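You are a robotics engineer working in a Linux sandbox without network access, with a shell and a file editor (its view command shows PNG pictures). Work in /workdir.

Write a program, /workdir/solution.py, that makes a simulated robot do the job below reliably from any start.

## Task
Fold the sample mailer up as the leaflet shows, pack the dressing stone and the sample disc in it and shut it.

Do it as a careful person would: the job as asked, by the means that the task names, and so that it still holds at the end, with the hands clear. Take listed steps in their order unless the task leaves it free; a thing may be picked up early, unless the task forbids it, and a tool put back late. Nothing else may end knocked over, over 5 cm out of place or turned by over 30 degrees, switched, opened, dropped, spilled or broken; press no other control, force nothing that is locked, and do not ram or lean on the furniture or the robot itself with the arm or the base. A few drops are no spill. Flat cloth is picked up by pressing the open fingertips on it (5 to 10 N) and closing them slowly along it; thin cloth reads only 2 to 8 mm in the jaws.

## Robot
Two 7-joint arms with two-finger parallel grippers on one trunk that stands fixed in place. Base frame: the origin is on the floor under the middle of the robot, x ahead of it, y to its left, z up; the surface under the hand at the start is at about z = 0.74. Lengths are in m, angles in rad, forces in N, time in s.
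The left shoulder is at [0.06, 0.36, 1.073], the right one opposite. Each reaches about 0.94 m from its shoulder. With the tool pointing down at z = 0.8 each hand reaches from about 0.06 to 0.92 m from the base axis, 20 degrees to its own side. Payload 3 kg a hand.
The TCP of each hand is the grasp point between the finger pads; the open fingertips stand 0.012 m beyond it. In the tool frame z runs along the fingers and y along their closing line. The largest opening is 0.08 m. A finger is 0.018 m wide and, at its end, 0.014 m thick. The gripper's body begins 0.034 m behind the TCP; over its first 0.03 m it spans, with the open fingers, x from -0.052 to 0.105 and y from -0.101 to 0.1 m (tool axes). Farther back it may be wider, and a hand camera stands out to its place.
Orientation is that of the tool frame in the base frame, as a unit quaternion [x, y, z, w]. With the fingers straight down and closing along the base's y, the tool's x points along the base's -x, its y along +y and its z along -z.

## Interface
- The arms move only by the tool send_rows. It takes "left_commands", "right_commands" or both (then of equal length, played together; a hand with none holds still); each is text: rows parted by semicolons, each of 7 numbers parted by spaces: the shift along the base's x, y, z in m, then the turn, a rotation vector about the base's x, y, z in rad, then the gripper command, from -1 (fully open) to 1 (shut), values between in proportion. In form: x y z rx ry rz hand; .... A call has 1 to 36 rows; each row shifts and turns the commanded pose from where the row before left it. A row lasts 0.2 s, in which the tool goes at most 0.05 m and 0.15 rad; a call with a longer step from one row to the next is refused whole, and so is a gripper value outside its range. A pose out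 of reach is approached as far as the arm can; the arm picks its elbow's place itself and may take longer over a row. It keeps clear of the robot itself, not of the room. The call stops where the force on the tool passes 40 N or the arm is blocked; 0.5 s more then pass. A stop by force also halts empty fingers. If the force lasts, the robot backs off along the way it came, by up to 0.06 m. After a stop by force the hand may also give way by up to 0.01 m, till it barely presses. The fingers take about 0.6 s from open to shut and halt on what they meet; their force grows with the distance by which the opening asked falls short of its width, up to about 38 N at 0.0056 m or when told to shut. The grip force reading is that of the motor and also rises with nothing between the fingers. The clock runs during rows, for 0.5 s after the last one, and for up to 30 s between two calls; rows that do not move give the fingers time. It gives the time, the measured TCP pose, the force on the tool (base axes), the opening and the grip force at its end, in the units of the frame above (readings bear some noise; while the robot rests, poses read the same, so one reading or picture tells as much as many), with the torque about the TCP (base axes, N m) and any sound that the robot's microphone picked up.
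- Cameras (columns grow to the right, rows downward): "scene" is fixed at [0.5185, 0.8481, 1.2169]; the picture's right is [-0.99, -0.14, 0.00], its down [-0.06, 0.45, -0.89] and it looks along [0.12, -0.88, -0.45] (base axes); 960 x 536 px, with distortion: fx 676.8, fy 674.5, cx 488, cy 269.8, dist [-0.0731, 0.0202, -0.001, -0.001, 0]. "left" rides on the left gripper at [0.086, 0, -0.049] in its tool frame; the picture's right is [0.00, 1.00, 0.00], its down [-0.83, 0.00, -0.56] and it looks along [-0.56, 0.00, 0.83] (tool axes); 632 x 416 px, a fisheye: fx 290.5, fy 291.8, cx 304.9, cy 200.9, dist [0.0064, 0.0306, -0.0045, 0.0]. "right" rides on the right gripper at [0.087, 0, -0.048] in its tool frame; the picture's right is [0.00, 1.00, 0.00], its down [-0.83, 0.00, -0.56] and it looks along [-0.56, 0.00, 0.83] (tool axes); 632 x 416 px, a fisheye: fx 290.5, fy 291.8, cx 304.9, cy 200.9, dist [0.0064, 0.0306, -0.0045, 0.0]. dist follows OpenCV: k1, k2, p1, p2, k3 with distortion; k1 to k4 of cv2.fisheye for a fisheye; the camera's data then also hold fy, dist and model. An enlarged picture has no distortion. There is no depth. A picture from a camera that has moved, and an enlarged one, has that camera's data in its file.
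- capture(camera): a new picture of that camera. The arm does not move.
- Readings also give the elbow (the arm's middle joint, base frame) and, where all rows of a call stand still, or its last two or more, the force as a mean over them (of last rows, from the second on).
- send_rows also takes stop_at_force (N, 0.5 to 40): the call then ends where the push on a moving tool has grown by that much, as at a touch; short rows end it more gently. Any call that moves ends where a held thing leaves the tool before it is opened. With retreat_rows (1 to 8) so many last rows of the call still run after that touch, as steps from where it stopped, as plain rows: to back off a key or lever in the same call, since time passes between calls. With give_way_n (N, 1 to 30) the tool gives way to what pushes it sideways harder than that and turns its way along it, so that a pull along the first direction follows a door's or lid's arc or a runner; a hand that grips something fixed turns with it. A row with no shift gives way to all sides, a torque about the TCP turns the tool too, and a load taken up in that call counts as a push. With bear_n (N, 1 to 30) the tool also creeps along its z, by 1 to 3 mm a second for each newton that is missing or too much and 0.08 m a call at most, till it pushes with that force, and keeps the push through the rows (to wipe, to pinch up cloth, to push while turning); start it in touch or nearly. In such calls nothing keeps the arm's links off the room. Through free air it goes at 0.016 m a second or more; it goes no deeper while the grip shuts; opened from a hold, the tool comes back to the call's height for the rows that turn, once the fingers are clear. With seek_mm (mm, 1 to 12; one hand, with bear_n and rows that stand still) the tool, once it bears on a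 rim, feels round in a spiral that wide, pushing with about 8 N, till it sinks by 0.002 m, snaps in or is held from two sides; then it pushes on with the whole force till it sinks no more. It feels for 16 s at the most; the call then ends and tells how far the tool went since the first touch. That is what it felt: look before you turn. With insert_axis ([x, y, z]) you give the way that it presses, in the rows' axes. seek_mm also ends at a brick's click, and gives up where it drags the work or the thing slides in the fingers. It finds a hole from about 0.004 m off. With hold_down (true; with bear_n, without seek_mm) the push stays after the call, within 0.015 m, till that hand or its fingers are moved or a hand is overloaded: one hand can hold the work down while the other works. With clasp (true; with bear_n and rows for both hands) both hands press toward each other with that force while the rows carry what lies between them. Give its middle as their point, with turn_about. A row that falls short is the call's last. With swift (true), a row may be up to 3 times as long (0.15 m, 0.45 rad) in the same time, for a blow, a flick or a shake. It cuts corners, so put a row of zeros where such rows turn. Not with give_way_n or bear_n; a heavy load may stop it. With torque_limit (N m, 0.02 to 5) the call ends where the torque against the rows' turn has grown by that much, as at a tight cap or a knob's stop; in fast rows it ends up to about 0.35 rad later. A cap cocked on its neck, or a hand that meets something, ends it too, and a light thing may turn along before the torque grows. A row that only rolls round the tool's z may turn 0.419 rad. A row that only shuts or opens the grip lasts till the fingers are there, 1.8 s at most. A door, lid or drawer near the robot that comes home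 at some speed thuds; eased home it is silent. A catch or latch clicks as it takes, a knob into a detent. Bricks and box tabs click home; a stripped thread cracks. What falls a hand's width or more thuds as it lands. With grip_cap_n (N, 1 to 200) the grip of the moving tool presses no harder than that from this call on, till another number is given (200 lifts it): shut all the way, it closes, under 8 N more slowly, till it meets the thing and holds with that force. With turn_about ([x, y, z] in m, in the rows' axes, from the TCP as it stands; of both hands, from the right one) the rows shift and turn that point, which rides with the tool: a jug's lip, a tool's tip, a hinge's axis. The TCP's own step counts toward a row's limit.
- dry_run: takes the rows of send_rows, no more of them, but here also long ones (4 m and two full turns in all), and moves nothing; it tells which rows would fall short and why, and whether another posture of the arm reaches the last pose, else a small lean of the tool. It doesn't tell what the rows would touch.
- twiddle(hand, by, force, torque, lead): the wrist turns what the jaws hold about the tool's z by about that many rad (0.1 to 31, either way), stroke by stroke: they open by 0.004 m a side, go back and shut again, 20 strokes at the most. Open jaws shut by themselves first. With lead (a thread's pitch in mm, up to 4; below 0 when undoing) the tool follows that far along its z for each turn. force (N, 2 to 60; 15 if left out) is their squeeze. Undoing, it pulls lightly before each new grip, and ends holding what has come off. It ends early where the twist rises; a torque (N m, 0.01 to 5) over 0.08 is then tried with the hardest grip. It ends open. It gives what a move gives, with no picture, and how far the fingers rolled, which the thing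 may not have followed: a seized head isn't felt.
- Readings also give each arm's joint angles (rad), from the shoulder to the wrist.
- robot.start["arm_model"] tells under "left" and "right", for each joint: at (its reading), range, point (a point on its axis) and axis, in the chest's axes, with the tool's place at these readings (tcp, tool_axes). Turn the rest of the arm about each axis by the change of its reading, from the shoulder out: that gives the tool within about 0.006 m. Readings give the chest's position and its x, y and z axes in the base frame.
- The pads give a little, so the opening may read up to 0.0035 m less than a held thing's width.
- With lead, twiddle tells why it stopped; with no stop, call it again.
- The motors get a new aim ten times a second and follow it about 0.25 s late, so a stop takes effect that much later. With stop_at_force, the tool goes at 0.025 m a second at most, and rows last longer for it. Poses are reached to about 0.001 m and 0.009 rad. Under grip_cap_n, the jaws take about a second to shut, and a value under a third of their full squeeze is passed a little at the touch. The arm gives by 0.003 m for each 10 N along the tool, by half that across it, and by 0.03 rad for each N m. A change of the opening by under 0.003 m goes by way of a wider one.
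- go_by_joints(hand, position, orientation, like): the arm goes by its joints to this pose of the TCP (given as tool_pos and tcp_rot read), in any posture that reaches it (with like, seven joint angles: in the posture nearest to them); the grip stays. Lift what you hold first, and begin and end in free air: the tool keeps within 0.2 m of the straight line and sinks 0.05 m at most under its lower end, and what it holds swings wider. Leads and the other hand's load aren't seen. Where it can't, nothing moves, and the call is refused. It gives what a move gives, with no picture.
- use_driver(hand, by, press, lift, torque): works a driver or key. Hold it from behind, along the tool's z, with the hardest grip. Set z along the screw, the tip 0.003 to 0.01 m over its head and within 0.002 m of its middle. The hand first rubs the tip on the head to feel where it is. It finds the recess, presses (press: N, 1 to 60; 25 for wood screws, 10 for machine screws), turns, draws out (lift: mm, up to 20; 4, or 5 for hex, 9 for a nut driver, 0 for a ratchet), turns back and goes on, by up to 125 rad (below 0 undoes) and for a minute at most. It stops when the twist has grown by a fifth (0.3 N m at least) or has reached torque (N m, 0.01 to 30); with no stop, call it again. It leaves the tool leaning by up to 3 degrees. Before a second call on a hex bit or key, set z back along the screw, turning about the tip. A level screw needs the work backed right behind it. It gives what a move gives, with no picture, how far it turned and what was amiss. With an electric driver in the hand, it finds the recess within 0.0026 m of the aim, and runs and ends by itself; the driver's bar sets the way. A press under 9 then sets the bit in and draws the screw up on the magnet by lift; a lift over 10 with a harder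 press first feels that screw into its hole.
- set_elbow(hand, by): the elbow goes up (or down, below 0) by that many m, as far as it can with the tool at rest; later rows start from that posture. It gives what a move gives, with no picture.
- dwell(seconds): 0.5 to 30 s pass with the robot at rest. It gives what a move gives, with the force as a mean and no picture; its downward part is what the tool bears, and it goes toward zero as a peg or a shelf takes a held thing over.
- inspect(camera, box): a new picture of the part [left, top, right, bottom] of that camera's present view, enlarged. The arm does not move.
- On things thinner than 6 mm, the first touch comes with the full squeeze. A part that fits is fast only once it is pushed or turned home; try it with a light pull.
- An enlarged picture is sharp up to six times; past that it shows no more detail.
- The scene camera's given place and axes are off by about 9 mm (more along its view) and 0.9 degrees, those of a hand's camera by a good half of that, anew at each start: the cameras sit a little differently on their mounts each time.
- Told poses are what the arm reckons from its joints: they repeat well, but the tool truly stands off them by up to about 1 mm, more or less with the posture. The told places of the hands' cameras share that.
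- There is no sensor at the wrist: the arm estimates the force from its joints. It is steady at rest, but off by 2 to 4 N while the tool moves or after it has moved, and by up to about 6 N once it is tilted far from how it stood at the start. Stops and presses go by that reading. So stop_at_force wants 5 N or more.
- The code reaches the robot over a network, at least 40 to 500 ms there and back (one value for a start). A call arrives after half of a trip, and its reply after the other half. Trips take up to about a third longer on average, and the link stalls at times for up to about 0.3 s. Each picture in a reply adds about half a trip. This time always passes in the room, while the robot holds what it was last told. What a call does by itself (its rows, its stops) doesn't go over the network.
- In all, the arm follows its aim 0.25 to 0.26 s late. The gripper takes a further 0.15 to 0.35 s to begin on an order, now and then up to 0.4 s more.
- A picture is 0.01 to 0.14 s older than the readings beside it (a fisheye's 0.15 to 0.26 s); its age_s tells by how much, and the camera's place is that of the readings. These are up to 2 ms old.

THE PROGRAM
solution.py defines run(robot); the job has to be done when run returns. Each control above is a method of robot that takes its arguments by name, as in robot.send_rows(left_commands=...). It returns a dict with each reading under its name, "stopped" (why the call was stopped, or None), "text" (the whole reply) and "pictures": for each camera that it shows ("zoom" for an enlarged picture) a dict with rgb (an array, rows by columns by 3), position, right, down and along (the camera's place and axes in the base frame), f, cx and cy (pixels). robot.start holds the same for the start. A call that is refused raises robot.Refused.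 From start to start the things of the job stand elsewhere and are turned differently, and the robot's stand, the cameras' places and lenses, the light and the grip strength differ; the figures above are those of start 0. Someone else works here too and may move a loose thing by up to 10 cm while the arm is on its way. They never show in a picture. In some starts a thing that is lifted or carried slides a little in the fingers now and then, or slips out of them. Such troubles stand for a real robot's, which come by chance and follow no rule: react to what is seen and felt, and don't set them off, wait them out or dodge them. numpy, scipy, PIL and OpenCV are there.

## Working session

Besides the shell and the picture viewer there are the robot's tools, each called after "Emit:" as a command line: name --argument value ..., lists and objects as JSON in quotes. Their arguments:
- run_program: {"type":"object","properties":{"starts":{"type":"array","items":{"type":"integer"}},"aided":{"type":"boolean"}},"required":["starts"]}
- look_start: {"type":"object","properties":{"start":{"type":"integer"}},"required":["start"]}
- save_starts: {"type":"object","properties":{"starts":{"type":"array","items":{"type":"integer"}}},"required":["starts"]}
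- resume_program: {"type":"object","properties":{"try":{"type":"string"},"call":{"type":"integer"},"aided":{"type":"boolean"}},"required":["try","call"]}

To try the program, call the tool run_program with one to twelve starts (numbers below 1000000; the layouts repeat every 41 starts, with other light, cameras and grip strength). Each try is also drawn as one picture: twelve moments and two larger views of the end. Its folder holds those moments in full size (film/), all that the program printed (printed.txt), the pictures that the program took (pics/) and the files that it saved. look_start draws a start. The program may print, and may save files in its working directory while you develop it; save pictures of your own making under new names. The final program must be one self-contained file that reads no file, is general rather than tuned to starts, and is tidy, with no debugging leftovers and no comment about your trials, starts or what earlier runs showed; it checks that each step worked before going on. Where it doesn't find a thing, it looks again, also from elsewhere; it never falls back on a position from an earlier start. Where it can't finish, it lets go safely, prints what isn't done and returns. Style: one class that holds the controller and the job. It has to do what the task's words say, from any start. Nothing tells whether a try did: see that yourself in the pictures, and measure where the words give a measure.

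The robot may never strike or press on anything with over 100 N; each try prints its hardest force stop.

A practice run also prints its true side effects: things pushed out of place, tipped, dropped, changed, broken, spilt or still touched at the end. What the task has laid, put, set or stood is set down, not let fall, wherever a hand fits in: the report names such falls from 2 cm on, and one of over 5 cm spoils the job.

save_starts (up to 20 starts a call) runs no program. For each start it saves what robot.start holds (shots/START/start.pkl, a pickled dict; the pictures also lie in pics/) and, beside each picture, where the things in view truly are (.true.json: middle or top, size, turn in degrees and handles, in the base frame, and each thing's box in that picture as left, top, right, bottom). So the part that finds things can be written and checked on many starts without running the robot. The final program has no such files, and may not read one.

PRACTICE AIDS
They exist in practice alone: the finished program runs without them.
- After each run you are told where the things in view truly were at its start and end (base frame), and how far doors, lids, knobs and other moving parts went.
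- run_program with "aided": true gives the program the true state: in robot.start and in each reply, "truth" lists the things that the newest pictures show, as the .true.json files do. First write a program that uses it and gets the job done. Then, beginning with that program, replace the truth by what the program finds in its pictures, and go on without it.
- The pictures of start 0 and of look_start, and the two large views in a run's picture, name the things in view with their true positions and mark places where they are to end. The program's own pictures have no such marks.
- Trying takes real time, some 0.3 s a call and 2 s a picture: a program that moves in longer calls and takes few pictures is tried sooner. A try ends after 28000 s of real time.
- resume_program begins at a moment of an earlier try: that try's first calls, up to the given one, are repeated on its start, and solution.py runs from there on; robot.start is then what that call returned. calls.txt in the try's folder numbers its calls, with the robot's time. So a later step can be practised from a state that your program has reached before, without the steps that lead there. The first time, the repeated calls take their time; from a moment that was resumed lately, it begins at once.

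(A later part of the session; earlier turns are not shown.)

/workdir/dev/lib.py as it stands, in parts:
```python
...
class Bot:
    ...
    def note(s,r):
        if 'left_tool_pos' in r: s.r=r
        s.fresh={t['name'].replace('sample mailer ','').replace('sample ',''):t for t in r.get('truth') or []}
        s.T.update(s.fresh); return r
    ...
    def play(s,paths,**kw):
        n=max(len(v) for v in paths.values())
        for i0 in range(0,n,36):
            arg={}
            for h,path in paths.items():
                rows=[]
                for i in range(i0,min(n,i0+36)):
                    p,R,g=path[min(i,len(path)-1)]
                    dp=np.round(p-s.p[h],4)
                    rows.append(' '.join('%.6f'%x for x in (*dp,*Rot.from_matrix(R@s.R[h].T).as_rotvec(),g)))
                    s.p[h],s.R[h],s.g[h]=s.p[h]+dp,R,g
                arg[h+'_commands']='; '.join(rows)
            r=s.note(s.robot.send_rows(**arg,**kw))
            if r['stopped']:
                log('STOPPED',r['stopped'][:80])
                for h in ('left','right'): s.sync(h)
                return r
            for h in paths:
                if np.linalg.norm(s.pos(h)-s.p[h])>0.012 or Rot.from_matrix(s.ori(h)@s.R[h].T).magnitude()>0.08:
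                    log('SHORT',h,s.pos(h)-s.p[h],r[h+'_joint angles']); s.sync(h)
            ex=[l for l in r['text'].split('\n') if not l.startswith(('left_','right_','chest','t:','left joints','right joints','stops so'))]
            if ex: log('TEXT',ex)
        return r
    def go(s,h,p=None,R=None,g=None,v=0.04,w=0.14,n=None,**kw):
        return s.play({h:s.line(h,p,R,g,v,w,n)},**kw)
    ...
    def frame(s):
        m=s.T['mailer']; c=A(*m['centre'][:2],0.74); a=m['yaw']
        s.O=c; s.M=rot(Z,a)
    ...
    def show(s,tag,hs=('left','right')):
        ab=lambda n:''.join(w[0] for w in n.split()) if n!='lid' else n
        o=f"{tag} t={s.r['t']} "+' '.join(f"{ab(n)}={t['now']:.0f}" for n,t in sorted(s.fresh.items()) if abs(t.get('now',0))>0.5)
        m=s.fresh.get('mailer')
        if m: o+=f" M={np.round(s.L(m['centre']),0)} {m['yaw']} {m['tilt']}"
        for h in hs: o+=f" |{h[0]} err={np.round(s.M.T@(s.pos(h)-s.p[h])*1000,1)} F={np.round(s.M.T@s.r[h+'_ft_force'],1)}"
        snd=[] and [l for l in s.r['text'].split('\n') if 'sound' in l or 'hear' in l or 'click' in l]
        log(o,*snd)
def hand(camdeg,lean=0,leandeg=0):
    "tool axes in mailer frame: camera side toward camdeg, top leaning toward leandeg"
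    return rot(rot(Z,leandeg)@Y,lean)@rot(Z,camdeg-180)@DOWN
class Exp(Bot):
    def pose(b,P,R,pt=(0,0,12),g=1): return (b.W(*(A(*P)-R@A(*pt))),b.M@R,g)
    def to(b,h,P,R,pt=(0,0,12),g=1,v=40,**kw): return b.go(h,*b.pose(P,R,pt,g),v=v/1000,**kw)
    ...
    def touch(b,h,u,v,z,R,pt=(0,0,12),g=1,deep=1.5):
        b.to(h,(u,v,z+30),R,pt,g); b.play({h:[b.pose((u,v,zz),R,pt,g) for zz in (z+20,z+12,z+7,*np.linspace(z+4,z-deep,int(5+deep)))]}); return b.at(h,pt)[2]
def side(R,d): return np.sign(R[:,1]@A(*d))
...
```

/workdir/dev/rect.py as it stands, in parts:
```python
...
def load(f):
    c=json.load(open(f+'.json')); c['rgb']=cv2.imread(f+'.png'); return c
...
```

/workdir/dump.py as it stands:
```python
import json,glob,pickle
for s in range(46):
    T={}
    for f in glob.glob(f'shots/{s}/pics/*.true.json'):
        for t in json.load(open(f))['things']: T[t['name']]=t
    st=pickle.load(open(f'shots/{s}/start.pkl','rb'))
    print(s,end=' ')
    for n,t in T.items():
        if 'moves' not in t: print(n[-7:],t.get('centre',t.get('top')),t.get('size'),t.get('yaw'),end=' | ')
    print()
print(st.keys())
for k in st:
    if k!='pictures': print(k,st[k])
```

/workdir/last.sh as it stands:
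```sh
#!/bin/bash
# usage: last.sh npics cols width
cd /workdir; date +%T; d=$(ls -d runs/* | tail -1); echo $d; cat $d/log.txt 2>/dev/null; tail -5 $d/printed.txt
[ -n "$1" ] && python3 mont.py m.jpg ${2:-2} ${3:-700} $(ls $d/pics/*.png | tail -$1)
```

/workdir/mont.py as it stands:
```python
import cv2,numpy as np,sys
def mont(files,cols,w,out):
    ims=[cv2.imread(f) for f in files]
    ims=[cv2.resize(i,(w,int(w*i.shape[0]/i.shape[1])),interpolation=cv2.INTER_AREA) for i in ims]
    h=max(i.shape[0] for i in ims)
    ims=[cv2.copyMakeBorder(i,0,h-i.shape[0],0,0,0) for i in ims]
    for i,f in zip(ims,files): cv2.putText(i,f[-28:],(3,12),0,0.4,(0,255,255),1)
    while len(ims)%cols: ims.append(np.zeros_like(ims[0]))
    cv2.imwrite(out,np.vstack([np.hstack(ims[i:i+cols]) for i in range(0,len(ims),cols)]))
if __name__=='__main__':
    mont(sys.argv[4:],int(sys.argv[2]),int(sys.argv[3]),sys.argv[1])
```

```bash
cd /workdir; ls runs/004*/ runs/004*/pics runs/005*/pics | head -80; cat dev/top.py; cat dev/rect.py; python3 dump.py | head -46 | cut -c1-330
```

```text
runs/004_start19/:
calls.txt
film
film.png
pics
printed.txt
solution.py

runs/004_start19/pics:
000_left.json
000_left.png
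000_right.json
000_right.png
000_scene.json
000_scene.png
001_zoom.json
001_zoom.png
002_zoom.json
002_zoom.png
003_zoom.json
003_zoom.png
004_zoom.json
004_zoom.png
005_zoom.json
005_zoom.png
006_zoom.json
006_zoom.png
007_zoom.json
007_zoom.png
008_zoom.json
008_zoom.png

runs/005_start24/pics:
000_left.json
000_left.png
000_right.json
000_right.png
000_scene.json
000_scene.png
002_right.json
002_right.png
003_zoom.json
003_zoom.png
004_zoom.json
004_zoom.png
005_zoom.json
005_zoom.png
006_zoom.json
006_zoom.png
008_zoom.json
008_zoom.png
009_zoom.json
009_zoom.png
012_zoom.json
012_zoom.png
013_zoom.json
013_zoom.png
015_zoom.json
015_zoom.png
018_zoom.json
018_zoom.png
019_zoom.json
019_zoom.png
import sys; sys.path.insert(0,'dev')
from lib import *
ims=[]
k=160
y,x=np.meshgrid(np.arange(1,-1,-1/k),np.arange(1.25,0.15,-1/k)); P=np.stack([x,y,0*x+0.74],-1)
for s in range(41):
    st=pickle.load(open(f'shots/{s}/start.pkl','rb')); out=np.zeros(P.shape,'u1'); best=np.full(x.shape,-999.)
    for n in('scene','left','right'):
        c=st['pictures'][n]; im=cv2.remap(c['rgb'][...,::-1].copy(),project(c,P).astype('f4'),None,cv2.INTER_LINEAR)
        f=im.astype(float); sc=np.abs(f[...,0]-f[...,2])/(f.sum(2)+30)-(f.sum(2)==0)
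        out[sc>best]=im[sc>best]; best=np.maximum(best,sc)
    for xx in(0.4,0.6,0.8,1.0): out[int((1.25-xx)*k),::4]=(0,255,0)
    for yy in(-.5,0,.5): out[::4,int((1-yy)*k)]=(0,255,0)
    cv2.putText(out,str(s),(3,14),0,0.5,(0,255,255)); ims.append(out)
ims.append(0*ims[0])
cv2.imwrite('m.jpg',np.vstack([np.hstack(ims[i:i+6]) for i in range(0,42,6)]))
import sys; sys.path.insert(0,'dev')
from lib import *
def load(f):
    c=json.load(open(f+'.json')); c['rgb']=cv2.imread(f+'.png'); return c
if __name__=='__main__':
    d='runs/005_start24/'
    k=4000
    u,v=np.meshgrid(np.arange(-0.02,0.24,1/k),np.arange(-0.13,0.29,1/k))
    R=rot(Z,-95.25); P=A(0.516,-0.016,0.743)+u[...,None]*R[:,0]+v[...,None]*R[:,1]
    out=None
    for n in('003','004','006'):
        c=load(d+'pics/'+n+'_zoom'); m=project(c,P).astype('f4'); im=cv2.remap(c['rgb'],m,None,cv2.INTER_CUBIC)
        out=im if out is None else np.where(cv2.erode(im.sum(2).astype('f4'),np.ones((9,9)))[...,None]>0,im,out)
    for x in range(0,241,20):
        cv2.line(out,((x+20)*4,0),((x+20)*4,15),(0,255,0)); cv2.putText(out,str(x),((x+20)*4,25),0,0.4,(0,255,0))
    for y in range(-120,290,20):
        cv2.putText(out,str(y),(0,(y+130)*4),0,0.4,(0,255,0))
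        for x in range(0,241,20): cv2.circle(out,((x+20)*4,(y+130)*4),1,(0,255,0),-1)
    cv2.imwrite('m.jpg',out)
    ims=[]
    for n,pf,ax,rng,k in(('013','pose1',1,(-.06,.06,-.05,.02),6000),('015','pose1',1,(-.06,.06,-.05,.02),6000),('019','pose2',0,(-.06,.06,-.05,.02),6000),('018','pose2',0,(-.24,.24,-.26,.02),1500)):
        c=load(d+'pics/'+n+'_zoom'); p,R=pickle.load(open(d+pf+'.pkl','rb'))
        u,v=np.meshgrid(rng[0]+np.arange(720)/k,rng[2]+np.arange(420)/k)
        P=p+u[...,None]*R[:,ax]+v[...,None]*R[:,2]
        ims.append(cv2.remap(c['rgb'],project(c,P).astype('f4'),None,cv2.INTER_CUBIC))
    im=np.vstack([np.hstack(ims[:2]),np.hstack(ims[2:])])
    cv2.imwrite('m2.jpg',(255*(im/255.)**0.6).astype('u1'))
0  mailer [0.592, 0.083, 0.741] [0.186, 0.108, 0.003] 55.0 | g stone [0.617, -0.289, 0.748] [0.1, 0.032, 0.017] 44.0 |  inside [0.589, 0.086, 0.743] [0.142, 0.081] 55.0 | le disc [0.618, 0.313, 0.748] [0.056, 0.056, 0.017] -31.0 | 
1  mailer [0.622, 0.028, 0.741] [0.186, 0.108, 0.003] 173.0 | g stone [0.648, -0.346, 0.748] [0.1, 0.032, 0.017] -166.0 |  inside [0.621, 0.024, 0.743] [0.142, 0.081] 173.0 | le disc [0.704, 0.242, 0.748] [0.056, 0.056, 0.017] -60.0 | 
2  mailer [0.559, 0.039, 0.741] [0.186, 0.108, 0.003] -107.0 | g stone [0.581, -0.271, 0.748] [0.1, 0.032, 0.017] 101.0 |  inside [0.563, 0.037, 0.743] [0.142, 0.081] -107.0 | le disc [0.604, 0.355, 0.748] [0.056, 0.056, 0.017] 100.0 | 
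3  mailer [0.611, -0.01, 0.741] [0.186, 0.108, 0.003] 66.0 | g stone [0.499, -0.341, 0.748] [0.1, 0.032, 0.017] -94.0 |  inside [0.607, -0.008, 0.743] [0.142, 0.081] 66.0 | le disc [0.49, 0.344, 0.748] [0.056, 0.056, 0.017] -67.0 | 
4  mailer [0.663, 0.089, 0.741] [0.186, 0.108, 0.003] -166.0 | g stone [0.457, -0.33, 0.748] [0.1, 0.032, 0.017] 134.0 |  inside [0.664, 0.085, 0.743] [0.142, 0.081] -166.0 | le disc [0.617, 0.286, 0.748] [0.056, 0.056, 0.017] 53.0 | 
5  mailer [0.492, 0.005, 0.741] [0.186, 0.108, 0.003] -78.0 | g stone [0.567, -0.298, 0.748] [0.1, 0.032, 0.017] -156.0 |  inside [0.496, 0.006, 0.743] [0.142, 0.081] -78.0 | le disc [0.462, 0.347, 0.748] [0.056, 0.056, 0.017] 83.0 | leaflet [0.882, -0.1, 0.873] [0.42, 0.193, 0.265] -94.0 | 
6  mailer [0.533, -0.096, 0.741] [0.186, 0.108, 0.003] -40.0 | g stone [0.612, -0.398, 0.748] [0.1, 0.032, 0.017] -99.0 |  inside [0.535, -0.093, 0.743] [0.142, 0.081] -40.0 | le disc [0.456, 0.161, 0.748] [0.056, 0.056, 0.017] 41.0 | 
7  mailer [0.535, -0.165, 0.741] [0.186, 0.108, 0.003] 145.0 | g stone [0.487, -0.532, 0.748] [0.1, 0.032, 0.017] -69.0 |  inside [0.532, -0.169, 0.743] [0.142, 0.081] 145.0 | le disc [0.483, 0.114, 0.748] [0.056, 0.056, 0.017] -43.0 | 
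8  mailer [0.488, -0.017, 0.741] [0.186, 0.108, 0.003] -130.0 | g stone [0.443, -0.324, 0.748] [0.1, 0.032, 0.017] -114.0 |  inside [0.491, -0.019, 0.743] [0.142, 0.081] -130.0 | le disc [0.355, 0.366, 0.748] [0.056, 0.056, 0.017] -69.0 | 
9  mailer [0.69, -0.08, 0.741] [0.186, 0.108, 0.003] 136.0 | g stone [0.554, -0.455, 0.748] [0.1, 0.032, 0.017] 103.0 |  inside [0.687, -0.083, 0.743] [0.142, 0.081] 136.0 | le disc [0.675, 0.206, 0.748] [0.056, 0.056, 0.017] 87.0 | 
10  mailer [0.522, -0.028, 0.741] [0.186, 0.108, 0.003] -64.0 | g stone [0.429, -0.31, 0.748] [0.1, 0.032, 0.017] -151.0 |  inside [0.526, -0.026, 0.743] [0.142, 0.081] -64.0 | le disc [0.737, 0.26, 0.748] [0.056, 0.056, 0.017] -10.0 | 
11  mailer [0.643, -0.161, 0.741] [0.186, 0.108, 0.003] -28.0 | g stone [0.536, -0.388, 0.748] [0.1, 0.032, 0.017] -155.0 |  inside [0.645, -0.158, 0.743] [0.142, 0.081] -28.0 | le disc [0.773, 0.209, 0.748] [0.056, 0.056, 0.017] 150.0 | 
12  mailer [0.526, -0.114, 0.741] [0.186, 0.108, 0.003] -122.0 | g stone [0.632, -0.434, 0.748] [0.1, 0.032, 0.017] -21.0 |  inside [0.529, -0.116, 0.743] [0.142, 0.081] -122.0 | le disc [0.64, 0.261, 0.748] [0.056, 0.056, 0.017] -80.0 | 
13  mailer [0.63, -0.123, 0.741] [0.186, 0.108, 0.003] -29.0 | g stone [0.6, -0.431, 0.748] [0.1, 0.032, 0.017] -21.0 |  inside [0.632, -0.119, 0.743] [0.142, 0.081] -29.0 | le disc [0.575, 0.126, 0.748] [0.056, 0.056, 0.017] -160.0 | 
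14  mailer [0.561, -0.1, 0.741] [0.186, 0.108, 0.003] -133.0 | g stone [0.452, -0.407, 0.748] [0.1, 0.032, 0.017] 41.0 |  inside [0.564, -0.103, 0.743] [0.142, 0.081] -133.0 | le disc [0.516, 0.298, 0.748] [0.056, 0.056, 0.017] -137.0 | 
15  mailer [0.471, 0.053, 0.741] [0.186, 0.108, 0.003] -60.0 | g stone [0.655, -0.211, 0.748] [0.1, 0.032, 0.017] 15.0 |  inside [0.474, 0.055, 0.743] [0.142, 0.081] -60.0 | le disc [0.548, 0.359, 0.748] [0.056, 0.056, 0.017] 87.0 | 
16  mailer [0.529, 0.054, 0.741] [0.186, 0.108, 0.003] -108.0 | g stone [0.575, -0.263, 0.748] [0.1, 0.032, 0.017] 28.0 |  inside [0.533, 0.053, 0.743] [0.142, 0.081] -108.0 | le disc [0.755, 0.285, 0.748] [0.056, 0.056, 0.017] 93.0 | 
17  mailer [0.508, 0.0, 0.741] [0.186, 0.108, 0.003] 60.0 | g stone [0.475, -0.441, 0.748] [0.1, 0.032, 0.017] 137.0 |  inside [0.505, 0.002, 0.743] [0.142, 0.081] 60.0 | le disc [0.493, 0.384, 0.748] [0.056, 0.056, 0.017] -154.0 | 
18  mailer [0.575, -0.063, 0.741] [0.186, 0.108, 0.003] -113.0 | g stone [0.699, -0.306, 0.748] [0.1, 0.032, 0.017] -46.0 |  inside [0.579, -0.064, 0.743] [0.142, 0.081] -113.0 | le disc [0.714, 0.152, 0.748] [0.056, 0.056, 0.017] 100.0 | 
19  mailer [0.556, -0.22, 0.741] [0.186, 0.108, 0.003] -47.0 | g stone [0.439, -0.415, 0.748] [0.1, 0.032, 0.017] -147.0 |  inside [0.558, -0.217, 0.743] [0.142, 0.081] -47.0 | le disc [0.483, 0.14, 0.748] [0.056, 0.056, 0.017] 67.0 | 
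20  mailer [0.523, -0.043, 0.741] [0.186, 0.108, 0.003] 4.0 | g stone [0.5, -0.365, 0.748] [0.1, 0.032, 0.017] 9.0 |  inside [0.522, -0.039, 0.743] [0.142, 0.081] 4.0 | le disc [0.657, 0.27, 0.748] [0.056, 0.056, 0.017] -13.0 | 
21  mailer [0.638, -0.05, 0.741] [0.186, 0.108, 0.003] 144.0 | g stone [0.651, -0.39, 0.748] [0.1, 0.032, 0.017] -148.0 |  inside [0.636, -0.053, 0.743] [0.142, 0.081] 144.0 | le disc [0.72, 0.269, 0.748] [0.056, 0.056, 0.017] 35.0 | 
22  mailer [0.482, -0.03, 0.741] [0.186, 0.108, 0.003] -77.0 | g stone [0.392, -0.276, 0.748] [0.1, 0.032, 0.017] 110.0 |  inside [0.486, -0.029, 0.743] [0.142, 0.081] -77.0 | le disc [0.552, 0.366, 0.748] [0.056, 0.056, 0.017] 31.0 | 
23  mailer [0.503, -0.196, 0.741] [0.186, 0.108, 0.003] 6.0 | g stone [0.552, -0.452, 0.748] [0.1, 0.032, 0.017] 147.0 |  inside [0.503, -0.192, 0.743] [0.142, 0.081] 6.0 | le disc [0.61, 0.074, 0.748] [0.056, 0.056, 0.017] -94.0 | 
24  mailer [0.516, -0.016, 0.741] [0.186, 0.108, 0.003] -95.0 | g stone [0.44, -0.402, 0.748] [0.1, 0.032, 0.017] -46.0 |  inside [0.52, -0.016, 0.743] [0.142, 0.081] -95.0 | le disc [0.586, 0.316, 0.748] [0.056, 0.056, 0.017] -138.0 | 
25  mailer [0.516, -0.008, 0.741] [0.186, 0.108, 0.003] -112.0 | g stone [0.503, -0.296, 0.748] [0.1, 0.032, 0.017] -10.0 |  inside [0.519, -0.01, 0.743] [0.142, 0.081] -112.0 | le disc [0.495, 0.394, 0.748] [0.056, 0.056, 0.017] 19.0 | 
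26  mailer [0.513, -0.126, 0.741] [0.186, 0.108, 0.003] -79.0 | g stone [0.636, -0.334, 0.748] [0.1, 0.032, 0.017] 59.0 |  inside [0.517, -0.125, 0.743] [0.142, 0.081] -79.0 | le disc [0.53, 0.202, 0.748] [0.056, 0.056, 0.017] 22.0 | 
27  mailer [0.544, 0.035, 0.741] [0.186, 0.108, 0.003] -73.0 | g stone [0.719, -0.231, 0.748] [0.1, 0.032, 0.017] -115.0 |  inside [0.548, 0.037, 0.743] [0.142, 0.081] -73.0 | le disc [0.56, 0.341, 0.748] [0.056, 0.056, 0.017] 66.0 | 
28  mailer [0.586, -0.088, 0.741] [0.186, 0.108, 0.003] -49.0 | g stone [0.604, -0.379, 0.748] [0.1, 0.032, 0.017] -71.0 |  inside [0.589, -0.085, 0.743] [0.142, 0.081] -49.0 | le disc [0.542, 0.334, 0.748] [0.056, 0.056, 0.017] -129.0 | 
29  mailer [0.655, -0.153, 0.741] [0.186, 0.108, 0.003] 128.0 | g stone [0.824, -0.355, 0.748] [0.1, 0.032, 0.017] -138.0 |  inside [0.652, -0.155, 0.743] [0.142, 0.081] 128.0 | le disc [0.666, 0.231, 0.748] [0.056, 0.056, 0.017] -96.0 | 
30  mailer [0.707, -0.086, 0.741] [0.186, 0.108, 0.003] 116.0 | g stone [0.596, -0.483, 0.748] [0.1, 0.032, 0.017] 141.0 |  inside [0.703, -0.087, 0.743] [0.142, 0.081] 116.0 | le disc [0.521, 0.086, 0.748] [0.056, 0.056, 0.017] -42.0 | 
31  mailer [0.57, -0.02, 0.741] [0.186, 0.108, 0.003] -31.0 | g stone [0.73, -0.441, 0.748] [0.1, 0.032, 0.017] 174.0 |  inside [0.572, -0.017, 0.743] [0.142, 0.081] -31.0 | le disc [0.501, 0.313, 0.748] [0.056, 0.056, 0.017] -148.0 | 
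32  mailer [0.561, -0.122, 0.741] [0.186, 0.108, 0.003] -99.0 | g stone [0.77, -0.335, 0.748] [0.1, 0.032, 0.017] 152.0 |  inside [0.565, -0.123, 0.743] [0.142, 0.081] -99.0 | le disc [0.684, 0.195, 0.748] [0.056, 0.056, 0.017] 62.0 | 
33  mailer [0.567, -0.205, 0.741] [0.186, 0.108, 0.003] -44.0 | g stone [0.541, -0.441, 0.748] [0.1, 0.032, 0.017] -133.0 |  inside [0.57, -0.202, 0.743] [0.142, 0.081] -44.0 | le disc [0.718, 0.094, 0.748] [0.056, 0.056, 0.017] -13.0 | 
34  mailer [0.573, -0.143, 0.741] [0.186, 0.108, 0.003] -14.0 | g stone [0.711, -0.345, 0.748] [0.1, 0.032, 0.017] 153.0 |  inside [0.574, -0.139, 0.743] [0.142, 0.081] -14.0 | le disc [0.465, 0.157, 0.748] [0.056, 0.056, 0.017] 111.0 | 
35  mailer [0.613, -0.131, 0.741] [0.186, 0.108, 0.003] -43.0 | g stone [0.6, -0.474, 0.748] [0.1, 0.032, 0.017] 94.0 |  inside [0.616, -0.129, 0.743] [0.142, 0.081] -43.0 | le disc [0.61, 0.292, 0.748] [0.056, 0.056, 0.017] -60.0 | 
36  mailer [0.525, -0.096, 0.741] [0.186, 0.108, 0.003] -126.0 | g stone [0.518, -0.416, 0.748] [0.1, 0.032, 0.017] 113.0 |  inside [0.528, -0.098, 0.743] [0.142, 0.081] -126.0 | le disc [0.507, 0.195, 0.748] [0.056, 0.056, 0.017] 81.0 | 
37  mailer [0.671, -0.065, 0.741] [0.186, 0.108, 0.003] 112.0 | g stone [0.676, -0.407, 0.748] [0.1, 0.032, 0.017] 128.0 |  inside [0.667, -0.066, 0.743] [0.142, 0.081] 112.0 | le disc [0.615, 0.223, 0.748] [0.056, 0.056, 0.017] -119.0 | 
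38  mailer [0.618, 0.157, 0.741] [0.186, 0.108, 0.003] -121.0 | g stone [0.512, -0.169, 0.748] [0.1, 0.032, 0.017] -120.0 |  inside [0.621, 0.155, 0.743] [0.142, 0.081] -121.0 | le disc [0.587, 0.377, 0.748] [0.056, 0.056, 0.017] -72.0 | 
39  mailer [0.59, -0.091, 0.741] [0.186, 0.108, 0.003] -4.0 | g stone [0.665, -0.387, 0.748] [0.1, 0.032, 0.017] -81.0 |  inside [0.59, -0.087, 0.743] [0.142, 0.081] -4.0 | le disc [0.473, 0.306, 0.748] [0.056, 0.056, 0.017] 31.0 | 
40  mailer [0.489, -0.029, 0.741] [0.186, 0.108, 0.003] -35.0 | g stone [0.553, -0.291, 0.748] [0.1, 0.032, 0.017] -105.0 |  inside [0.491, -0.026, 0.743] [0.142, 0.081] -35.0 | le disc [0.574, 0.265, 0.748] [0.056, 0.056, 0.017] -22.0 | 
41  mailer [0.592, 0.083, 0.741] [0.186, 0.108, 0.003] 55.0 | g stone [0.617, -0.289, 0.748] [0.1, 0.032, 0.017] 44.0 |  inside [0.589, 0.086, 0.743] [0.142, 0.081] 55.0 | le disc [0.618, 0.313, 0.748] [0.056, 0.056, 0.017] -31.0 | 
42  mailer [0.622, 0.028, 0.741] [0.186, 0.108, 0.003] 173.0 | g stone [0.648, -0.346, 0.748] [0.1, 0.032, 0.017] -166.0 |  inside [0.621, 0.024, 0.743] [0.142, 0.081] 173.0 | le disc [0.704, 0.242, 0.748] [0.056, 0.056, 0.017] -60.0 | 
43  mailer [0.559, 0.039, 0.741] [0.186, 0.108, 0.003] -107.0 | g stone [0.581, -0.271, 0.748] [0.1, 0.032, 0.017] 101.0 |  inside [0.563, 0.037, 0.743] [0.142, 0.081] -107.0 | le disc [0.604, 0.355, 0.748] [0.056, 0.056, 0.017] 100.0 | 
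44  mailer [0.611, -0.01, 0.741] [0.186, 0.108, 0.003] 66.0 | g stone [0.498, -0.341, 0.748] [0.1, 0.032, 0.017] -94.0 |  inside [0.607, -0.009, 0.743] [0.142, 0.081] 66.0 | le disc [0.49, 0.344, 0.748] [0.056, 0.056, 0.017] -67.0 | 
45  mailer [0.663, 0.089, 0.741] [0.186, 0.108, 0.003] -166.0 | g stone [0.457, -0.33, 0.748] [0.1, 0.032, 0.017] 134.0 |  inside [0.664, 0.085, 0.743] [0.142, 0.081] -166.0 | le disc [0.617, 0.286, 0.748] [0.056, 0.056, 0.017] 53.0 | 
```

```bash
cd /workdir; python3 mont.py m.jpg 2 800 runs/004_start19/pics/001_zoom.png runs/004_start19/pics/002_zoom.png runs/004_start19/pics/003_zoom.png runs/004_start19/pics/004_zoom.png; python3 mont.py m2.jpg 2 700 runs/005_start24/pics/002_right.png runs/005_start24/pics/003_zoom.png; cat runs/016*/printed.txt | tail -20; cat runs/016*/calls.txt | cut -c1-100 | head -20
```

```text
Traceback (most recent call last):
  File "solution.py", line 129, in run
    b.play({'right':[pin(x,gw(6+(a1-x)*1.5)) for x in np.linspace(a1,a,8)]}); b.note(robot.dwell(seconds=1)); b.show('rel',('right',))
    ~~~~~~^^^^^^^^^^^^^^^^^^^^^^^^^^^^^^^^^^^^^^^^^^^^^^^^^^^^^^^^^^^^^^^^^^
  File "solution.py", line 57, in play
    r=s.note(s.robot.send_rows(**arg,**kw))
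             ~~~~~~~~~~~~~~~~~^^^^^^^^^^^^
Refused: row 1 steps farther than a row can; nothing moved
1 3.3 s send_rows
2 4.2 s send_rows
3 7.5 s send_rows
4 8.4 s send_rows
5 10.8 s send_rows
6 12.4 s send_rows
7 15.7 s send_rows
8 19.4 s send_rows
9 23.1 s send_rows
10 26.8 s send_rows
11 27.0 s inspect
12 28.8 s send_rows
13 31.5 s send_rows
14 33.2 s send_rows
15 35.1 s send_rows
16 36.3 s send_rows
17 38.1 s send_rows
18 40.0 s send_rows
19 41.6 s send_rows
20 45.1 s send_rows
```

View /workdir/m.jpg

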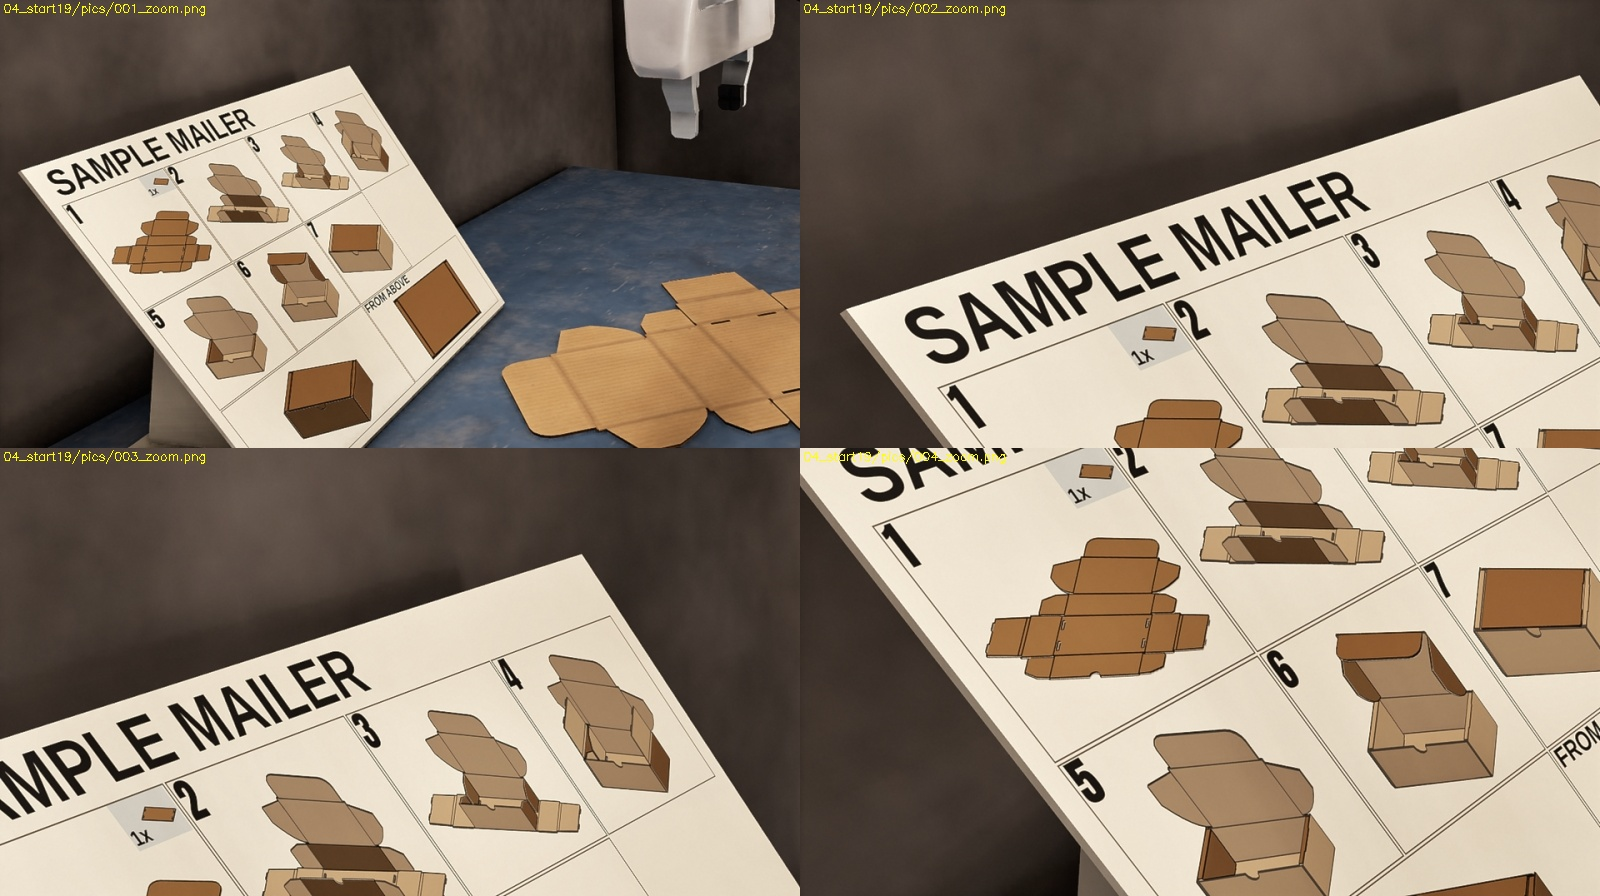

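View /workdir/m2.jpg

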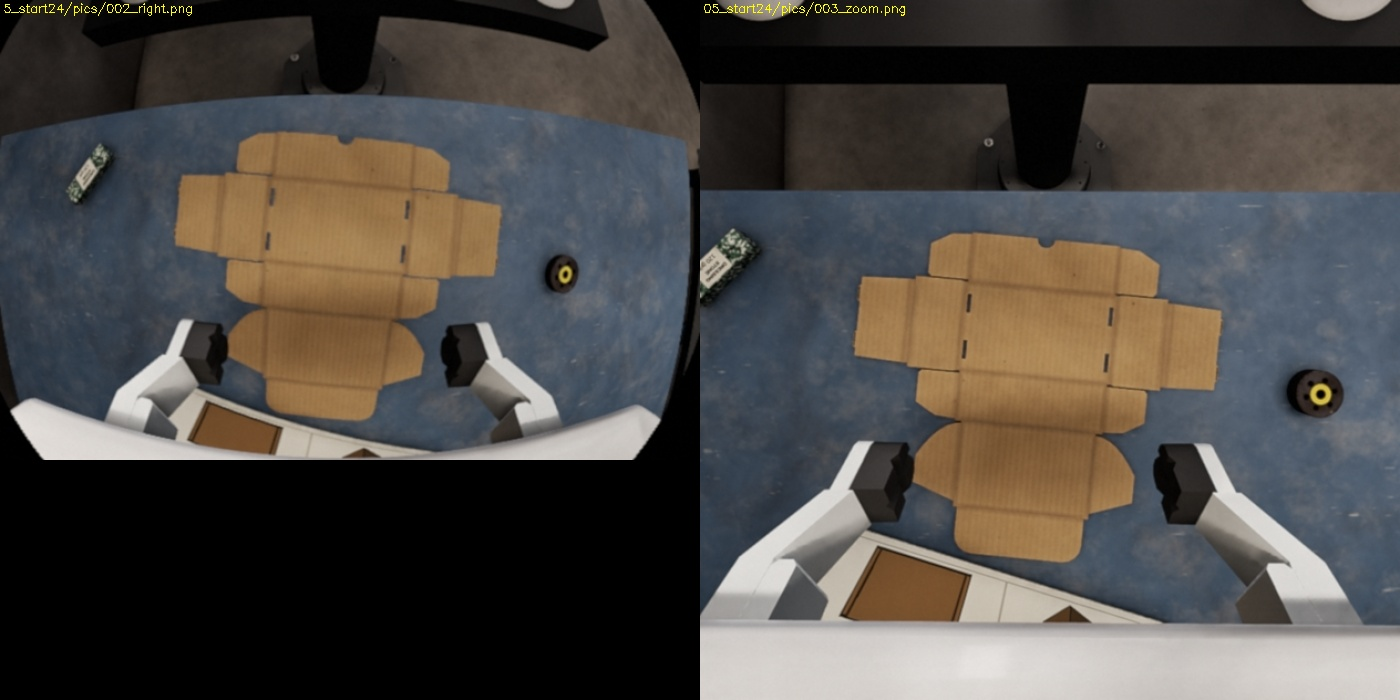

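```bash
cd /workdir; python3 -c "
import json,glob
T={}
for f in glob.glob('shots/*/pics/*.true.json'):
    for t in json.load(open(f))['things']: T[t['name']]=t
for n,t in sorted(T.items()): print({k:v for k,v in t.items() if k not in('box','centre')})
import pickle
st=pickle.load(open('shots/39/start.pkl','rb')); print(st['arm_model']['right'])
"
```

```text
{'name': 'dressing stone', 'size': [0.1, 0.032, 0.017], 'yaw': 153.0, 'tilt': 0, 'foot_top_z': [0.74, 0.757]}
{'name': 'leaflet', 'size': [0.42, 0.193, 0.265], 'yaw': -94.0, 'tilt': 0, 'foot_top_z': [0.74, 1.005]}
{'name': 'sample disc', 'size': [0.056, 0.056, 0.017], 'yaw': 111.0, 'tilt': 0, 'foot_top_z': [0.74, 0.757]}
{'name': 'sample mailer', 'size': [0.186, 0.108, 0.003], 'yaw': -14.0, 'tilt': 0, 'foot_top_z': [0.74, 0.743]}
{'name': 'sample mailer back wall', 'moves': 'turns', 'axis': [0.97, -0.25, 0.0], 'pivot': [0.586, -0.091, 0.741], 'now': -0.0, 'shut_open': [90.0, 0.0]}
{'name': 'sample mailer front wall', 'moves': 'turns', 'axis': [-0.97, 0.25, 0.0], 'pivot': [0.559, -0.195, 0.741], 'now': 0.0, 'shut_open': [90.0, 0.0]}
{'name': 'sample mailer inside', 'top': [0.574, -0.139, 0.743], 'size': [0.142, 0.081], 'yaw': -14.0}
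{'name': 'sample mailer left back ear', 'handles': [[0.465, -0.033, 0.741]], 'moves': 'turns', 'axis': [0.25, 0.97, 0.0], 'pivot': [0.507, -0.038, 0.741], 'now': 0.0, 'shut_open': [90.0, 0.0]}
{'name': 'sample mailer left front ear', 'handles': [[0.762, 0.091, 0.741]], 'moves': 'turns', 'axis': [-0.12, -0.99, 0.0], 'pivot': [0.721, 0.102, 0.741], 'now': -0.0, 'shut_open': [90.0, 0.0]}
{'name': 'sample mailer left inner wall', 'handles': [[0.366, -0.09, 0.741]], 'moves': 'turns', 'axis': [0.25, 0.97, 0.0], 'pivot': [0.417, -0.103, 0.741], 'now': -0.0, 'shut_open': [90.0, 0.0]}
{'name': 'sample mailer left lid wing', 'handles': [[0.495, 0.061, 0.741]], 'moves': 'turns', 'axis': [0.25, 0.97, 0.0], 'pivot': [0.535, 0.038, 0.741], 'now': 0.0, 'shut_open': [90.0, 0.0]}
{'name': 'sample mailer left outer wall', 'moves': 'turns', 'axis': [0.25, 0.97, 0.0], 'pivot': [0.482, -0.12, 0.741], 'now': -0.0, 'shut_open': [90.0, 0.0]}
{'name': 'sample mailer left wall top', 'moves': 'turns', 'axis': [0.25, 0.97, 0.0], 'pivot': [0.423, -0.105, 0.741], 'now': -0.0, 'shut_open': [90.0, 0.0]}
{'name': 'sample mailer lid', 'moves': 'turns', 'axis': [0.97, -0.25, 0.0], 'pivot': [0.602, -0.032, 0.741], 'now': -0.0, 'shut_open': [90.0, 0.0]}
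{'name': 'sample mailer right back ear', 'handles': [[0.72, -0.099, 0.741]], 'moves': 'turns', 'axis': [-0.25, -0.97, 0.0], 'pivot': [0.681, -0.083, 0.741], 'now': 0.0, 'shut_open': [90.0, 0.0]}
{'name': 'sample mailer right front ear', 'handles': [[0.681, -0.253, 0.741]], 'moves': 'turns', 'axis': [-0.25, -0.97, 0.0], 'pivot': [0.639, -0.248, 0.741], 'now': -0.0, 'shut_open': [90.0, 0.0]}
{'name': 'sample mailer right inner wall', 'handles': [[0.726, -0.249, 0.741]], 'moves': 'turns', 'axis': [-0.75, -0.66, 0.0], 'pivot': [0.692, -0.209, 0.741], 'now': 0.0, 'shut_open': [90.0, 0.0]}
{'name': 'sample mailer right lid wing', 'handles': [[0.739, -0.002, 0.741]], 'moves': 'turns', 'axis': [-0.25, -0.97, 0.0], 'pivot': [0.694, -0.003, 0.741], 'now': 0.0, 'shut_open': [90.0, 0.0]}
{'name': 'sample mailer right outer wall', 'moves': 'turns', 'axis': [-0.75, -0.66, 0.0], 'pivot': [0.647, -0.158, 0.741], 'now': -0.0, 'shut_open': [90.0, 0.0]}
{'name': 'sample mailer right wall top', 'moves': 'turns', 'axis': [-0.75, -0.66, 0.0], 'pivot': [0.687, -0.204, 0.741], 'now': 0.0, 'shut_open': [90.0, 0.0]}
{'name': 'sample mailer tuck flap', 'handles': [[0.639, 0.114, 0.741]], 'moves': 'turns', 'axis': [0.97, -0.25, 0.0], 'pivot': [0.628, 0.07, 0.741], 'now': -0.0, 'shut_open': [90.0, 0.0]}
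{'at': [0.01553, -0.24557, 0.02618, 2.47645, 0.0075, 0.91054, 0.0356], 'range': [[-2.86234, 2.86234], [-1.72788, 1.72788], [-2.86234, 2.86234], [0.10472, 3.03687], [-2.86234, 2.86234], [-0.57596, 3.12414], [-3.64774, 2.07694]], 'point': [[0.06, -0.36, 0.0], [0.06, -0.36, 0.0], [-0.0168, -0.3612, 0.3065], [0.0631, -0.3578, 0.3266], [0.4168, -0.3444, 0.1563], [0.4168, -0.3444, 0.1563], [0.5048, -0.3413, 0.0493]], 'axis': [[0.0, 0.0, 1.0], [-0.0155, 0.9999, 0.0], [-0.2431, -0.0038, 0.97], [-0.0409, 0.9991, -0.0064], [0.7895, 0.0284, -0.6131], [-0.0362, 0.9993, -0.0004], [0.0003, -0.0003, -1.0]], 'slides': [False, False, False, False, False, False, False], 'tcp': [0.5048, -0.3413, -0.0507], 'tool_axes': [[-1.0, -0.0007, -0.0003], [-0.0007, 1.0, -0.0003], [0.0003, -0.0003, -1.0]]}
```

```bash
cd /workdir
python3 - <<'E'
s=open('dev/lib.py').read()
s=s.replace("""        n=max(len(v) for v in paths.values())
        for i0""","""        n=max(len(v) for v in paths.values()); fine={h:[] for h in paths}; last={h:(s.p[h],s.R[h]) for h in paths}
        for i in range(n):
            nx={h:v[min(i,len(v)-1)] for h,v in paths.items()}
            d={h:(nx[h][0]-last[h][0],Rot.from_matrix(nx[h][1]@last[h][1].T).as_rotvec()) for h in paths}
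            k=max(1,*[int(np.ceil(max(np.linalg.norm(a)/0.048,np.linalg.norm(w)/0.145))) for a,w in d.values()])
            for h in paths:
                fine[h]+=[(last[h][0]+d[h][0]*j/k,Rot.from_rotvec(d[h][1]*j/k).as_matrix()@last[h][1],nx[h][2]) for j in range(1,k+1)]; last[h]=nx[h]
        paths=fine; n=max(len(v) for v in paths.values())
        for i0""")
open('dev/lib.py','w').write(s)
E
cat > dev/e6.py <<'E'
def run(robot):
    b=Exp(robot); b.frame(); b.show('s'); b.g['left']=1
    RL=hand(90,28,90); RR=hand(180,1.5,90); pt=(0,side(RR,Y)*53.5,12); U=-25
    b.to('left',(U,15,25),RL,(7,0,12),v=5); b.frame()
    b.touch('left',U,100,3,RL,(7,0,12),deep=4); b.show('hold'); b.frame()
    def arc(a,r=53): return b.pose((U,-54-r*np.cos(a*D)-1.5*np.sin(a*D),1.5+r*np.sin(a*D)),RR,pt,-1)
    H=('right',)
    b.go('right',*arc(36,66),v=0.01); b.go('right',*arc(36,56),v=0.003)
    b.play({'right':[arc(a,56-(a-36)/9) for a in range(42,91,6)]}); b.show('a90',H)
    for a1,t in((139,15),(139,30),(139,30)):
        b.play({'right':[arc(a,50) for a in np.linspace(90,a1,8)]}); b.show('a%d'%a1,H)
        b.note(robot.dwell(seconds=t)); b.show('dw',H)
        b.play({'right':[arc(a,52) for a in np.linspace(a1,70,8)]}); b.show('rel',())
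        b.note(robot.dwell(seconds=5)); b.show('dw',())
    for t in (15,30): b.note(robot.dwell(seconds=t)); b.show('dw',())
    # reverse with the same finger's pad
    b.to('right',(U,-75,85),RR,pt,-1); b.to('right',(U,-25,85),RR,pt,-1); b.to('right',(U,-25,45),RR,pt,-1,10); b.show('in',())
    for a in (75,65,55,45):
        b.to('right',(U,-54+13.5+2-50*np.cos(a*D),1.5+50*np.sin(a*D)),RR,pt,-1,8); b.show('rev%d'%a,())
        b.to('right',(U,-25,45),RR,pt,-1,10); b.show('rel',())
    b.note(robot.dwell(seconds=10)); b.show('dw',())
E
cat dev/lib.py dev/e6.py > solution.py
```

```text
(no output)
```

Emit:
resume_program --try "016_start39" --call 13 --aided true

```text
start 39: the program ran to its end; ended at 226 s after 32 calls; force stops 0; side effects: sample box back is still touched; picture: runs/018_start39/film.png
truly, at the start (base frame, m): sample mailer middle [0.59, -0.091, 0.741], turned -4.0 degrees; dressing stone middle [0.665, -0.387, 0.748], turned -81.0 degrees; sample mailer inside top [0.59, -0.087, 0.743], turned -4.0 degrees; sample disc middle [0.473, 0.306, 0.748], turned 31.0 degrees; sample mailer tuck flap middle [0.607, 0.155, 0.741], turned to -0.0 degrees (shut 90.0, open 0.0); sample mailer left lid wing middle [0.498, 0.084, 0.741], turned to 0.0 degrees (shut 90.0, open 0.0); sample mailer lid middle [0.602, 0.076, 0.741], turned to -0.0 degrees (shut 90.0, open 0.0); sample mailer left front ear middle [0.471, -0.166, 0.741], turned to -0.0 degrees (shut 90.0, open 0.0); sample mailer front wall middle [0.584, -0.175, 0.741], turned to 0.0 degrees (shut 90.0, open 0.0); sample mailer left back ear middle [0.482, 0.0, 0.741], turned to 0.0 degrees (shut 90.0, open 0.0); sample mailer back wall middle [0.596, -0.006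, 0.741], turned to -0.0 degrees (shut 90.0, open 0.0); sample mailer right lid wing middle [0.706, 0.069, 0.741], turned to 0.0 degrees (shut 90.0, open 0.0); sample mailer right front ear middle [0.698, -0.182, 0.741], turned to -0.0 degrees (shut 90.0, open 0.0); sample mailer left outer wall middle [0.466, -0.082, 0.741], turned to -0.0 degrees (shut 90.0, open 0.0); sample mailer left wall top middle [0.433, -0.08, 0.741], turned to -0.0 degrees (shut 90.0, open 0.0); sample mailer left inner wall middle [0.399, -0.077, 0.741], turned to -0.0 degrees (shut 90.0, open 0.0)
truly, at the end (base frame, m): sample mailer middle [0.592, -0.089, 0.742], turned -4.0 degrees; dressing stone middle [0.665, -0.387, 0.748], turned -81.0 degrees; sample mailer inside top [0.593, -0.085, 0.743], turned -4.0 degrees; sample disc middle [0.473, 0.306, 0.748], turned 31.0 degrees; sample mailer back wall middle [0.599, -0.005, 0.741], turned to -0.0 degrees (shut 90.0, open 0.0); sample mailer front wall middle [0.587, -0.155, 0.769], turned to 65.8 degrees (shut 90.0, open 0.0); sample mailer lid middle [0.605, 0.078, 0.742], turned to 0.2 degrees (shut 90.0, open 0.0); sample mailer left back ear middle [0.485, 0.003, 0.742], turned to 0.3 degrees (shut 90.0, open 0.0); sample mailer left front ear middle [0.474, -0.146, 0.768], turned to -1.0 degrees (shut 90.0, open 0.0); sample mailer left lid wing middle [0.501, 0.086, 0.742], turned to 0.3 degrees (shut 90.0, open 0.0); sample mailer left outer wall middle [0.469, -0.079, 0.742], turned to 0.0 degrees (shut 90.0, open 0.0); sample mailer right back ear middle [0.712, -0.015, 0.742], turned to 0.2 degrees (shut 90.0, open 0.0); sample mailer right front ear middle [0.7, -0.164, 0.768], turned to -1.0 degrees (shut 90.0, open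 0.0); sample mailer right lid wing middle [0.709, 0.07, 0.742], turned to 0.1 degrees (shut 90.0, open 0.0); sample mailer tuck flap middle [0.612, 0.157, 0.742], turned to -0.0 degrees (shut 90.0, open 0.0); sample mailer left wall top middle [0.435, -0.077, 0.742], turned to -0.0 degrees (shut 90.0, open 0.0)
truly, parts that move: sample mailer tuck flap turns from 90 (shut) to 0 (open) degrees: -0 at the start, -0 to -0 on the way, -0 at the end; sample mailer left lid wing turns from 90 (shut) to 0 (open) degrees: 0 at the start, 0 to 0.3 on the way, 0.3 at the end; sample mailer lid turns from 90 (shut) to 0 (open) degrees: -0 at the start, -0 to 0.2 on the way, 0.2 at the end; sample mailer left front ear turns from 90 (shut) to 0 (open) degrees: -0 at the start, -4.3 to -0 on the way, -1 at the end; sample mailer front wall turns from 90 (shut) to 0 (open) degrees: 0 at the start, 0 to 137.9 on the way, 65.8 at the end; sample mailer left back ear turns from 90 (shut) to 0 (open) degrees: 0 at the start, 0 to 0.3 on the way, 0.3 at the end; sample mailer back wall turns from 90 (shut) to 0 (open) degrees: -0 at the start, -0 to 0.3 on the way, -0 at the end; sample mailer right lid wing turns from 90 (shut) to 0 (open) degrees: 0 at the start, 0 to 0.1 on the way, 0.1 at the end
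```

```bash
cd /workdir; ./last.sh
```

```text
15:36:48
runs/018_start39
s t=31.5 fw=42 M=[0. 0. 1.] -4.0 0 |l err=[0. 0. 0.] F=[-1.2  4.6 13.1] |r err=[0. 0. 0.] F=[ 1.2 -0.1 -1.9]
hold t=37.7 fw=42 M=[0. 0. 2.] -4.0 0 |l err=[-1.7 -0.6  4.7] F=[-7.   3.4 23.4] |r err=[-0.2  0.2  0.2] F=[ 0.5 -0.5 -0.1]
a90 t=42.8 fw=89 M=[0. 0. 1.] -4.0 0 |r err=[ 0.2 -0.8  2. ] F=[-0.9 -4.5  2.5]
a139 t=45.1 fw=136 lfe=-1 rfe=-1 M=[0. 0. 1.] -4.0 0 |r err=[ 0.3 -0.7  3.5] F=[ 1.1 -2.8  4.6]
dw t=60.9 fw=137 lfe=-3 rfe=-3 M=[0. 0. 1.] -4.0 0 |r err=[ 0.4 -0.4  3. ] F=[ 1.7 -2.5  3. ]
rel t=63.1 fw=81 lfe=-1 rfe=-1 M=[0. 0. 2.] -4.0 0
dw t=68.8 fw=81 lfe=-1 rfe=-1 M=[0. 0. 2.] -4.0 0
a139 t=71.2 fw=137 lfe=-2 rfe=-2 M=[1. 0. 1.] -4.0 0 |r err=[-0.  -0.9  1.7] F=[ 0.4 -4.8  3.5]
dw t=101.8 fw=138 lfe=-4 rfe=-4 M=[1. 0. 1.] -4.0 0 |r err=[ 0.1 -0.7  1.3] F=[ 1.6 -3.8  2.5]
rel t=104.2 fw=82 lfe=-1 rfe=-1 M=[1. 0. 2.] -4.0 0
dw t=109.8 fw=82 lfe=-1 rfe=-1 M=[1. 0. 2.] -4.0 0
a139 t=112.2 fw=137 lfe=-2 rfe=-2 M=[1. 0. 1.] -4.0 0 |r err=[-0.2 -0.6  1.9] F=[ 0.9 -3.9  3.2]
dw t=142.8 fw=138 lfe=-4 rfe=-4 M=[1. 0. 1.] -4.0 0 |r err=[-0.2 -0.5  1.7] F=[ 1.4 -2.9  1.8]
rel t=145.1 fw=82 lfe=-1 rfe=-1 M=[1. 0. 2.] -4.0 0
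dw t=150.8 fw=82 lfe=-1 rfe=-1 M=[1. 0. 2.] -4.0 0
dw t=166.5 fw=82 lfe=-1 rfe=-1 M=[1. 0. 2.] -4.0 0
dw t=197.2 fw=82 lfe=-1 rfe=-1 M=[1. 0. 2.] -4.0 0
in t=201.0 fw=82 lfe=-1 rfe=-1 M=[1. 0. 2.] -4.0 0
rev75 t=202.5 fw=74 lfe=-1 rfe=-1 M=[1. 0. 2.] -4.0 0
rel t=203.8 fw=74 lfe=-1 rfe=-1 M=[1. 0. 2.] -4.0 0
rev65 t=205.7 fw=65 lfe=-1 rfe=-1 M=[1. 0. 1.] -4.0 0
rel t=207.3 fw=66 lfe=-1 rfe=-1 M=[1. 0. 2.] -4.0 0
rev55 t=209.2 fw=55 lfe=-1 rfe=-1 M=[1. 0. 1.] -4.0 0
rel t=210.9 fw=66 lfe=-1 rfe=-1 M=[1. 0. 2.] -4.0 0
rev45 t=213.0 fw=45 lfe=-1 rfe=-1 M=[1. 0. 1.] -4.0 0
rel t=214.7 fw=66 lfe=-1 rfe=-1 M=[1. 0. 2.] -4.0 0
dw t=225.4 fw=66 lfe=-1 rfe=-1 M=[1. 0. 2.] -4.0 0
```

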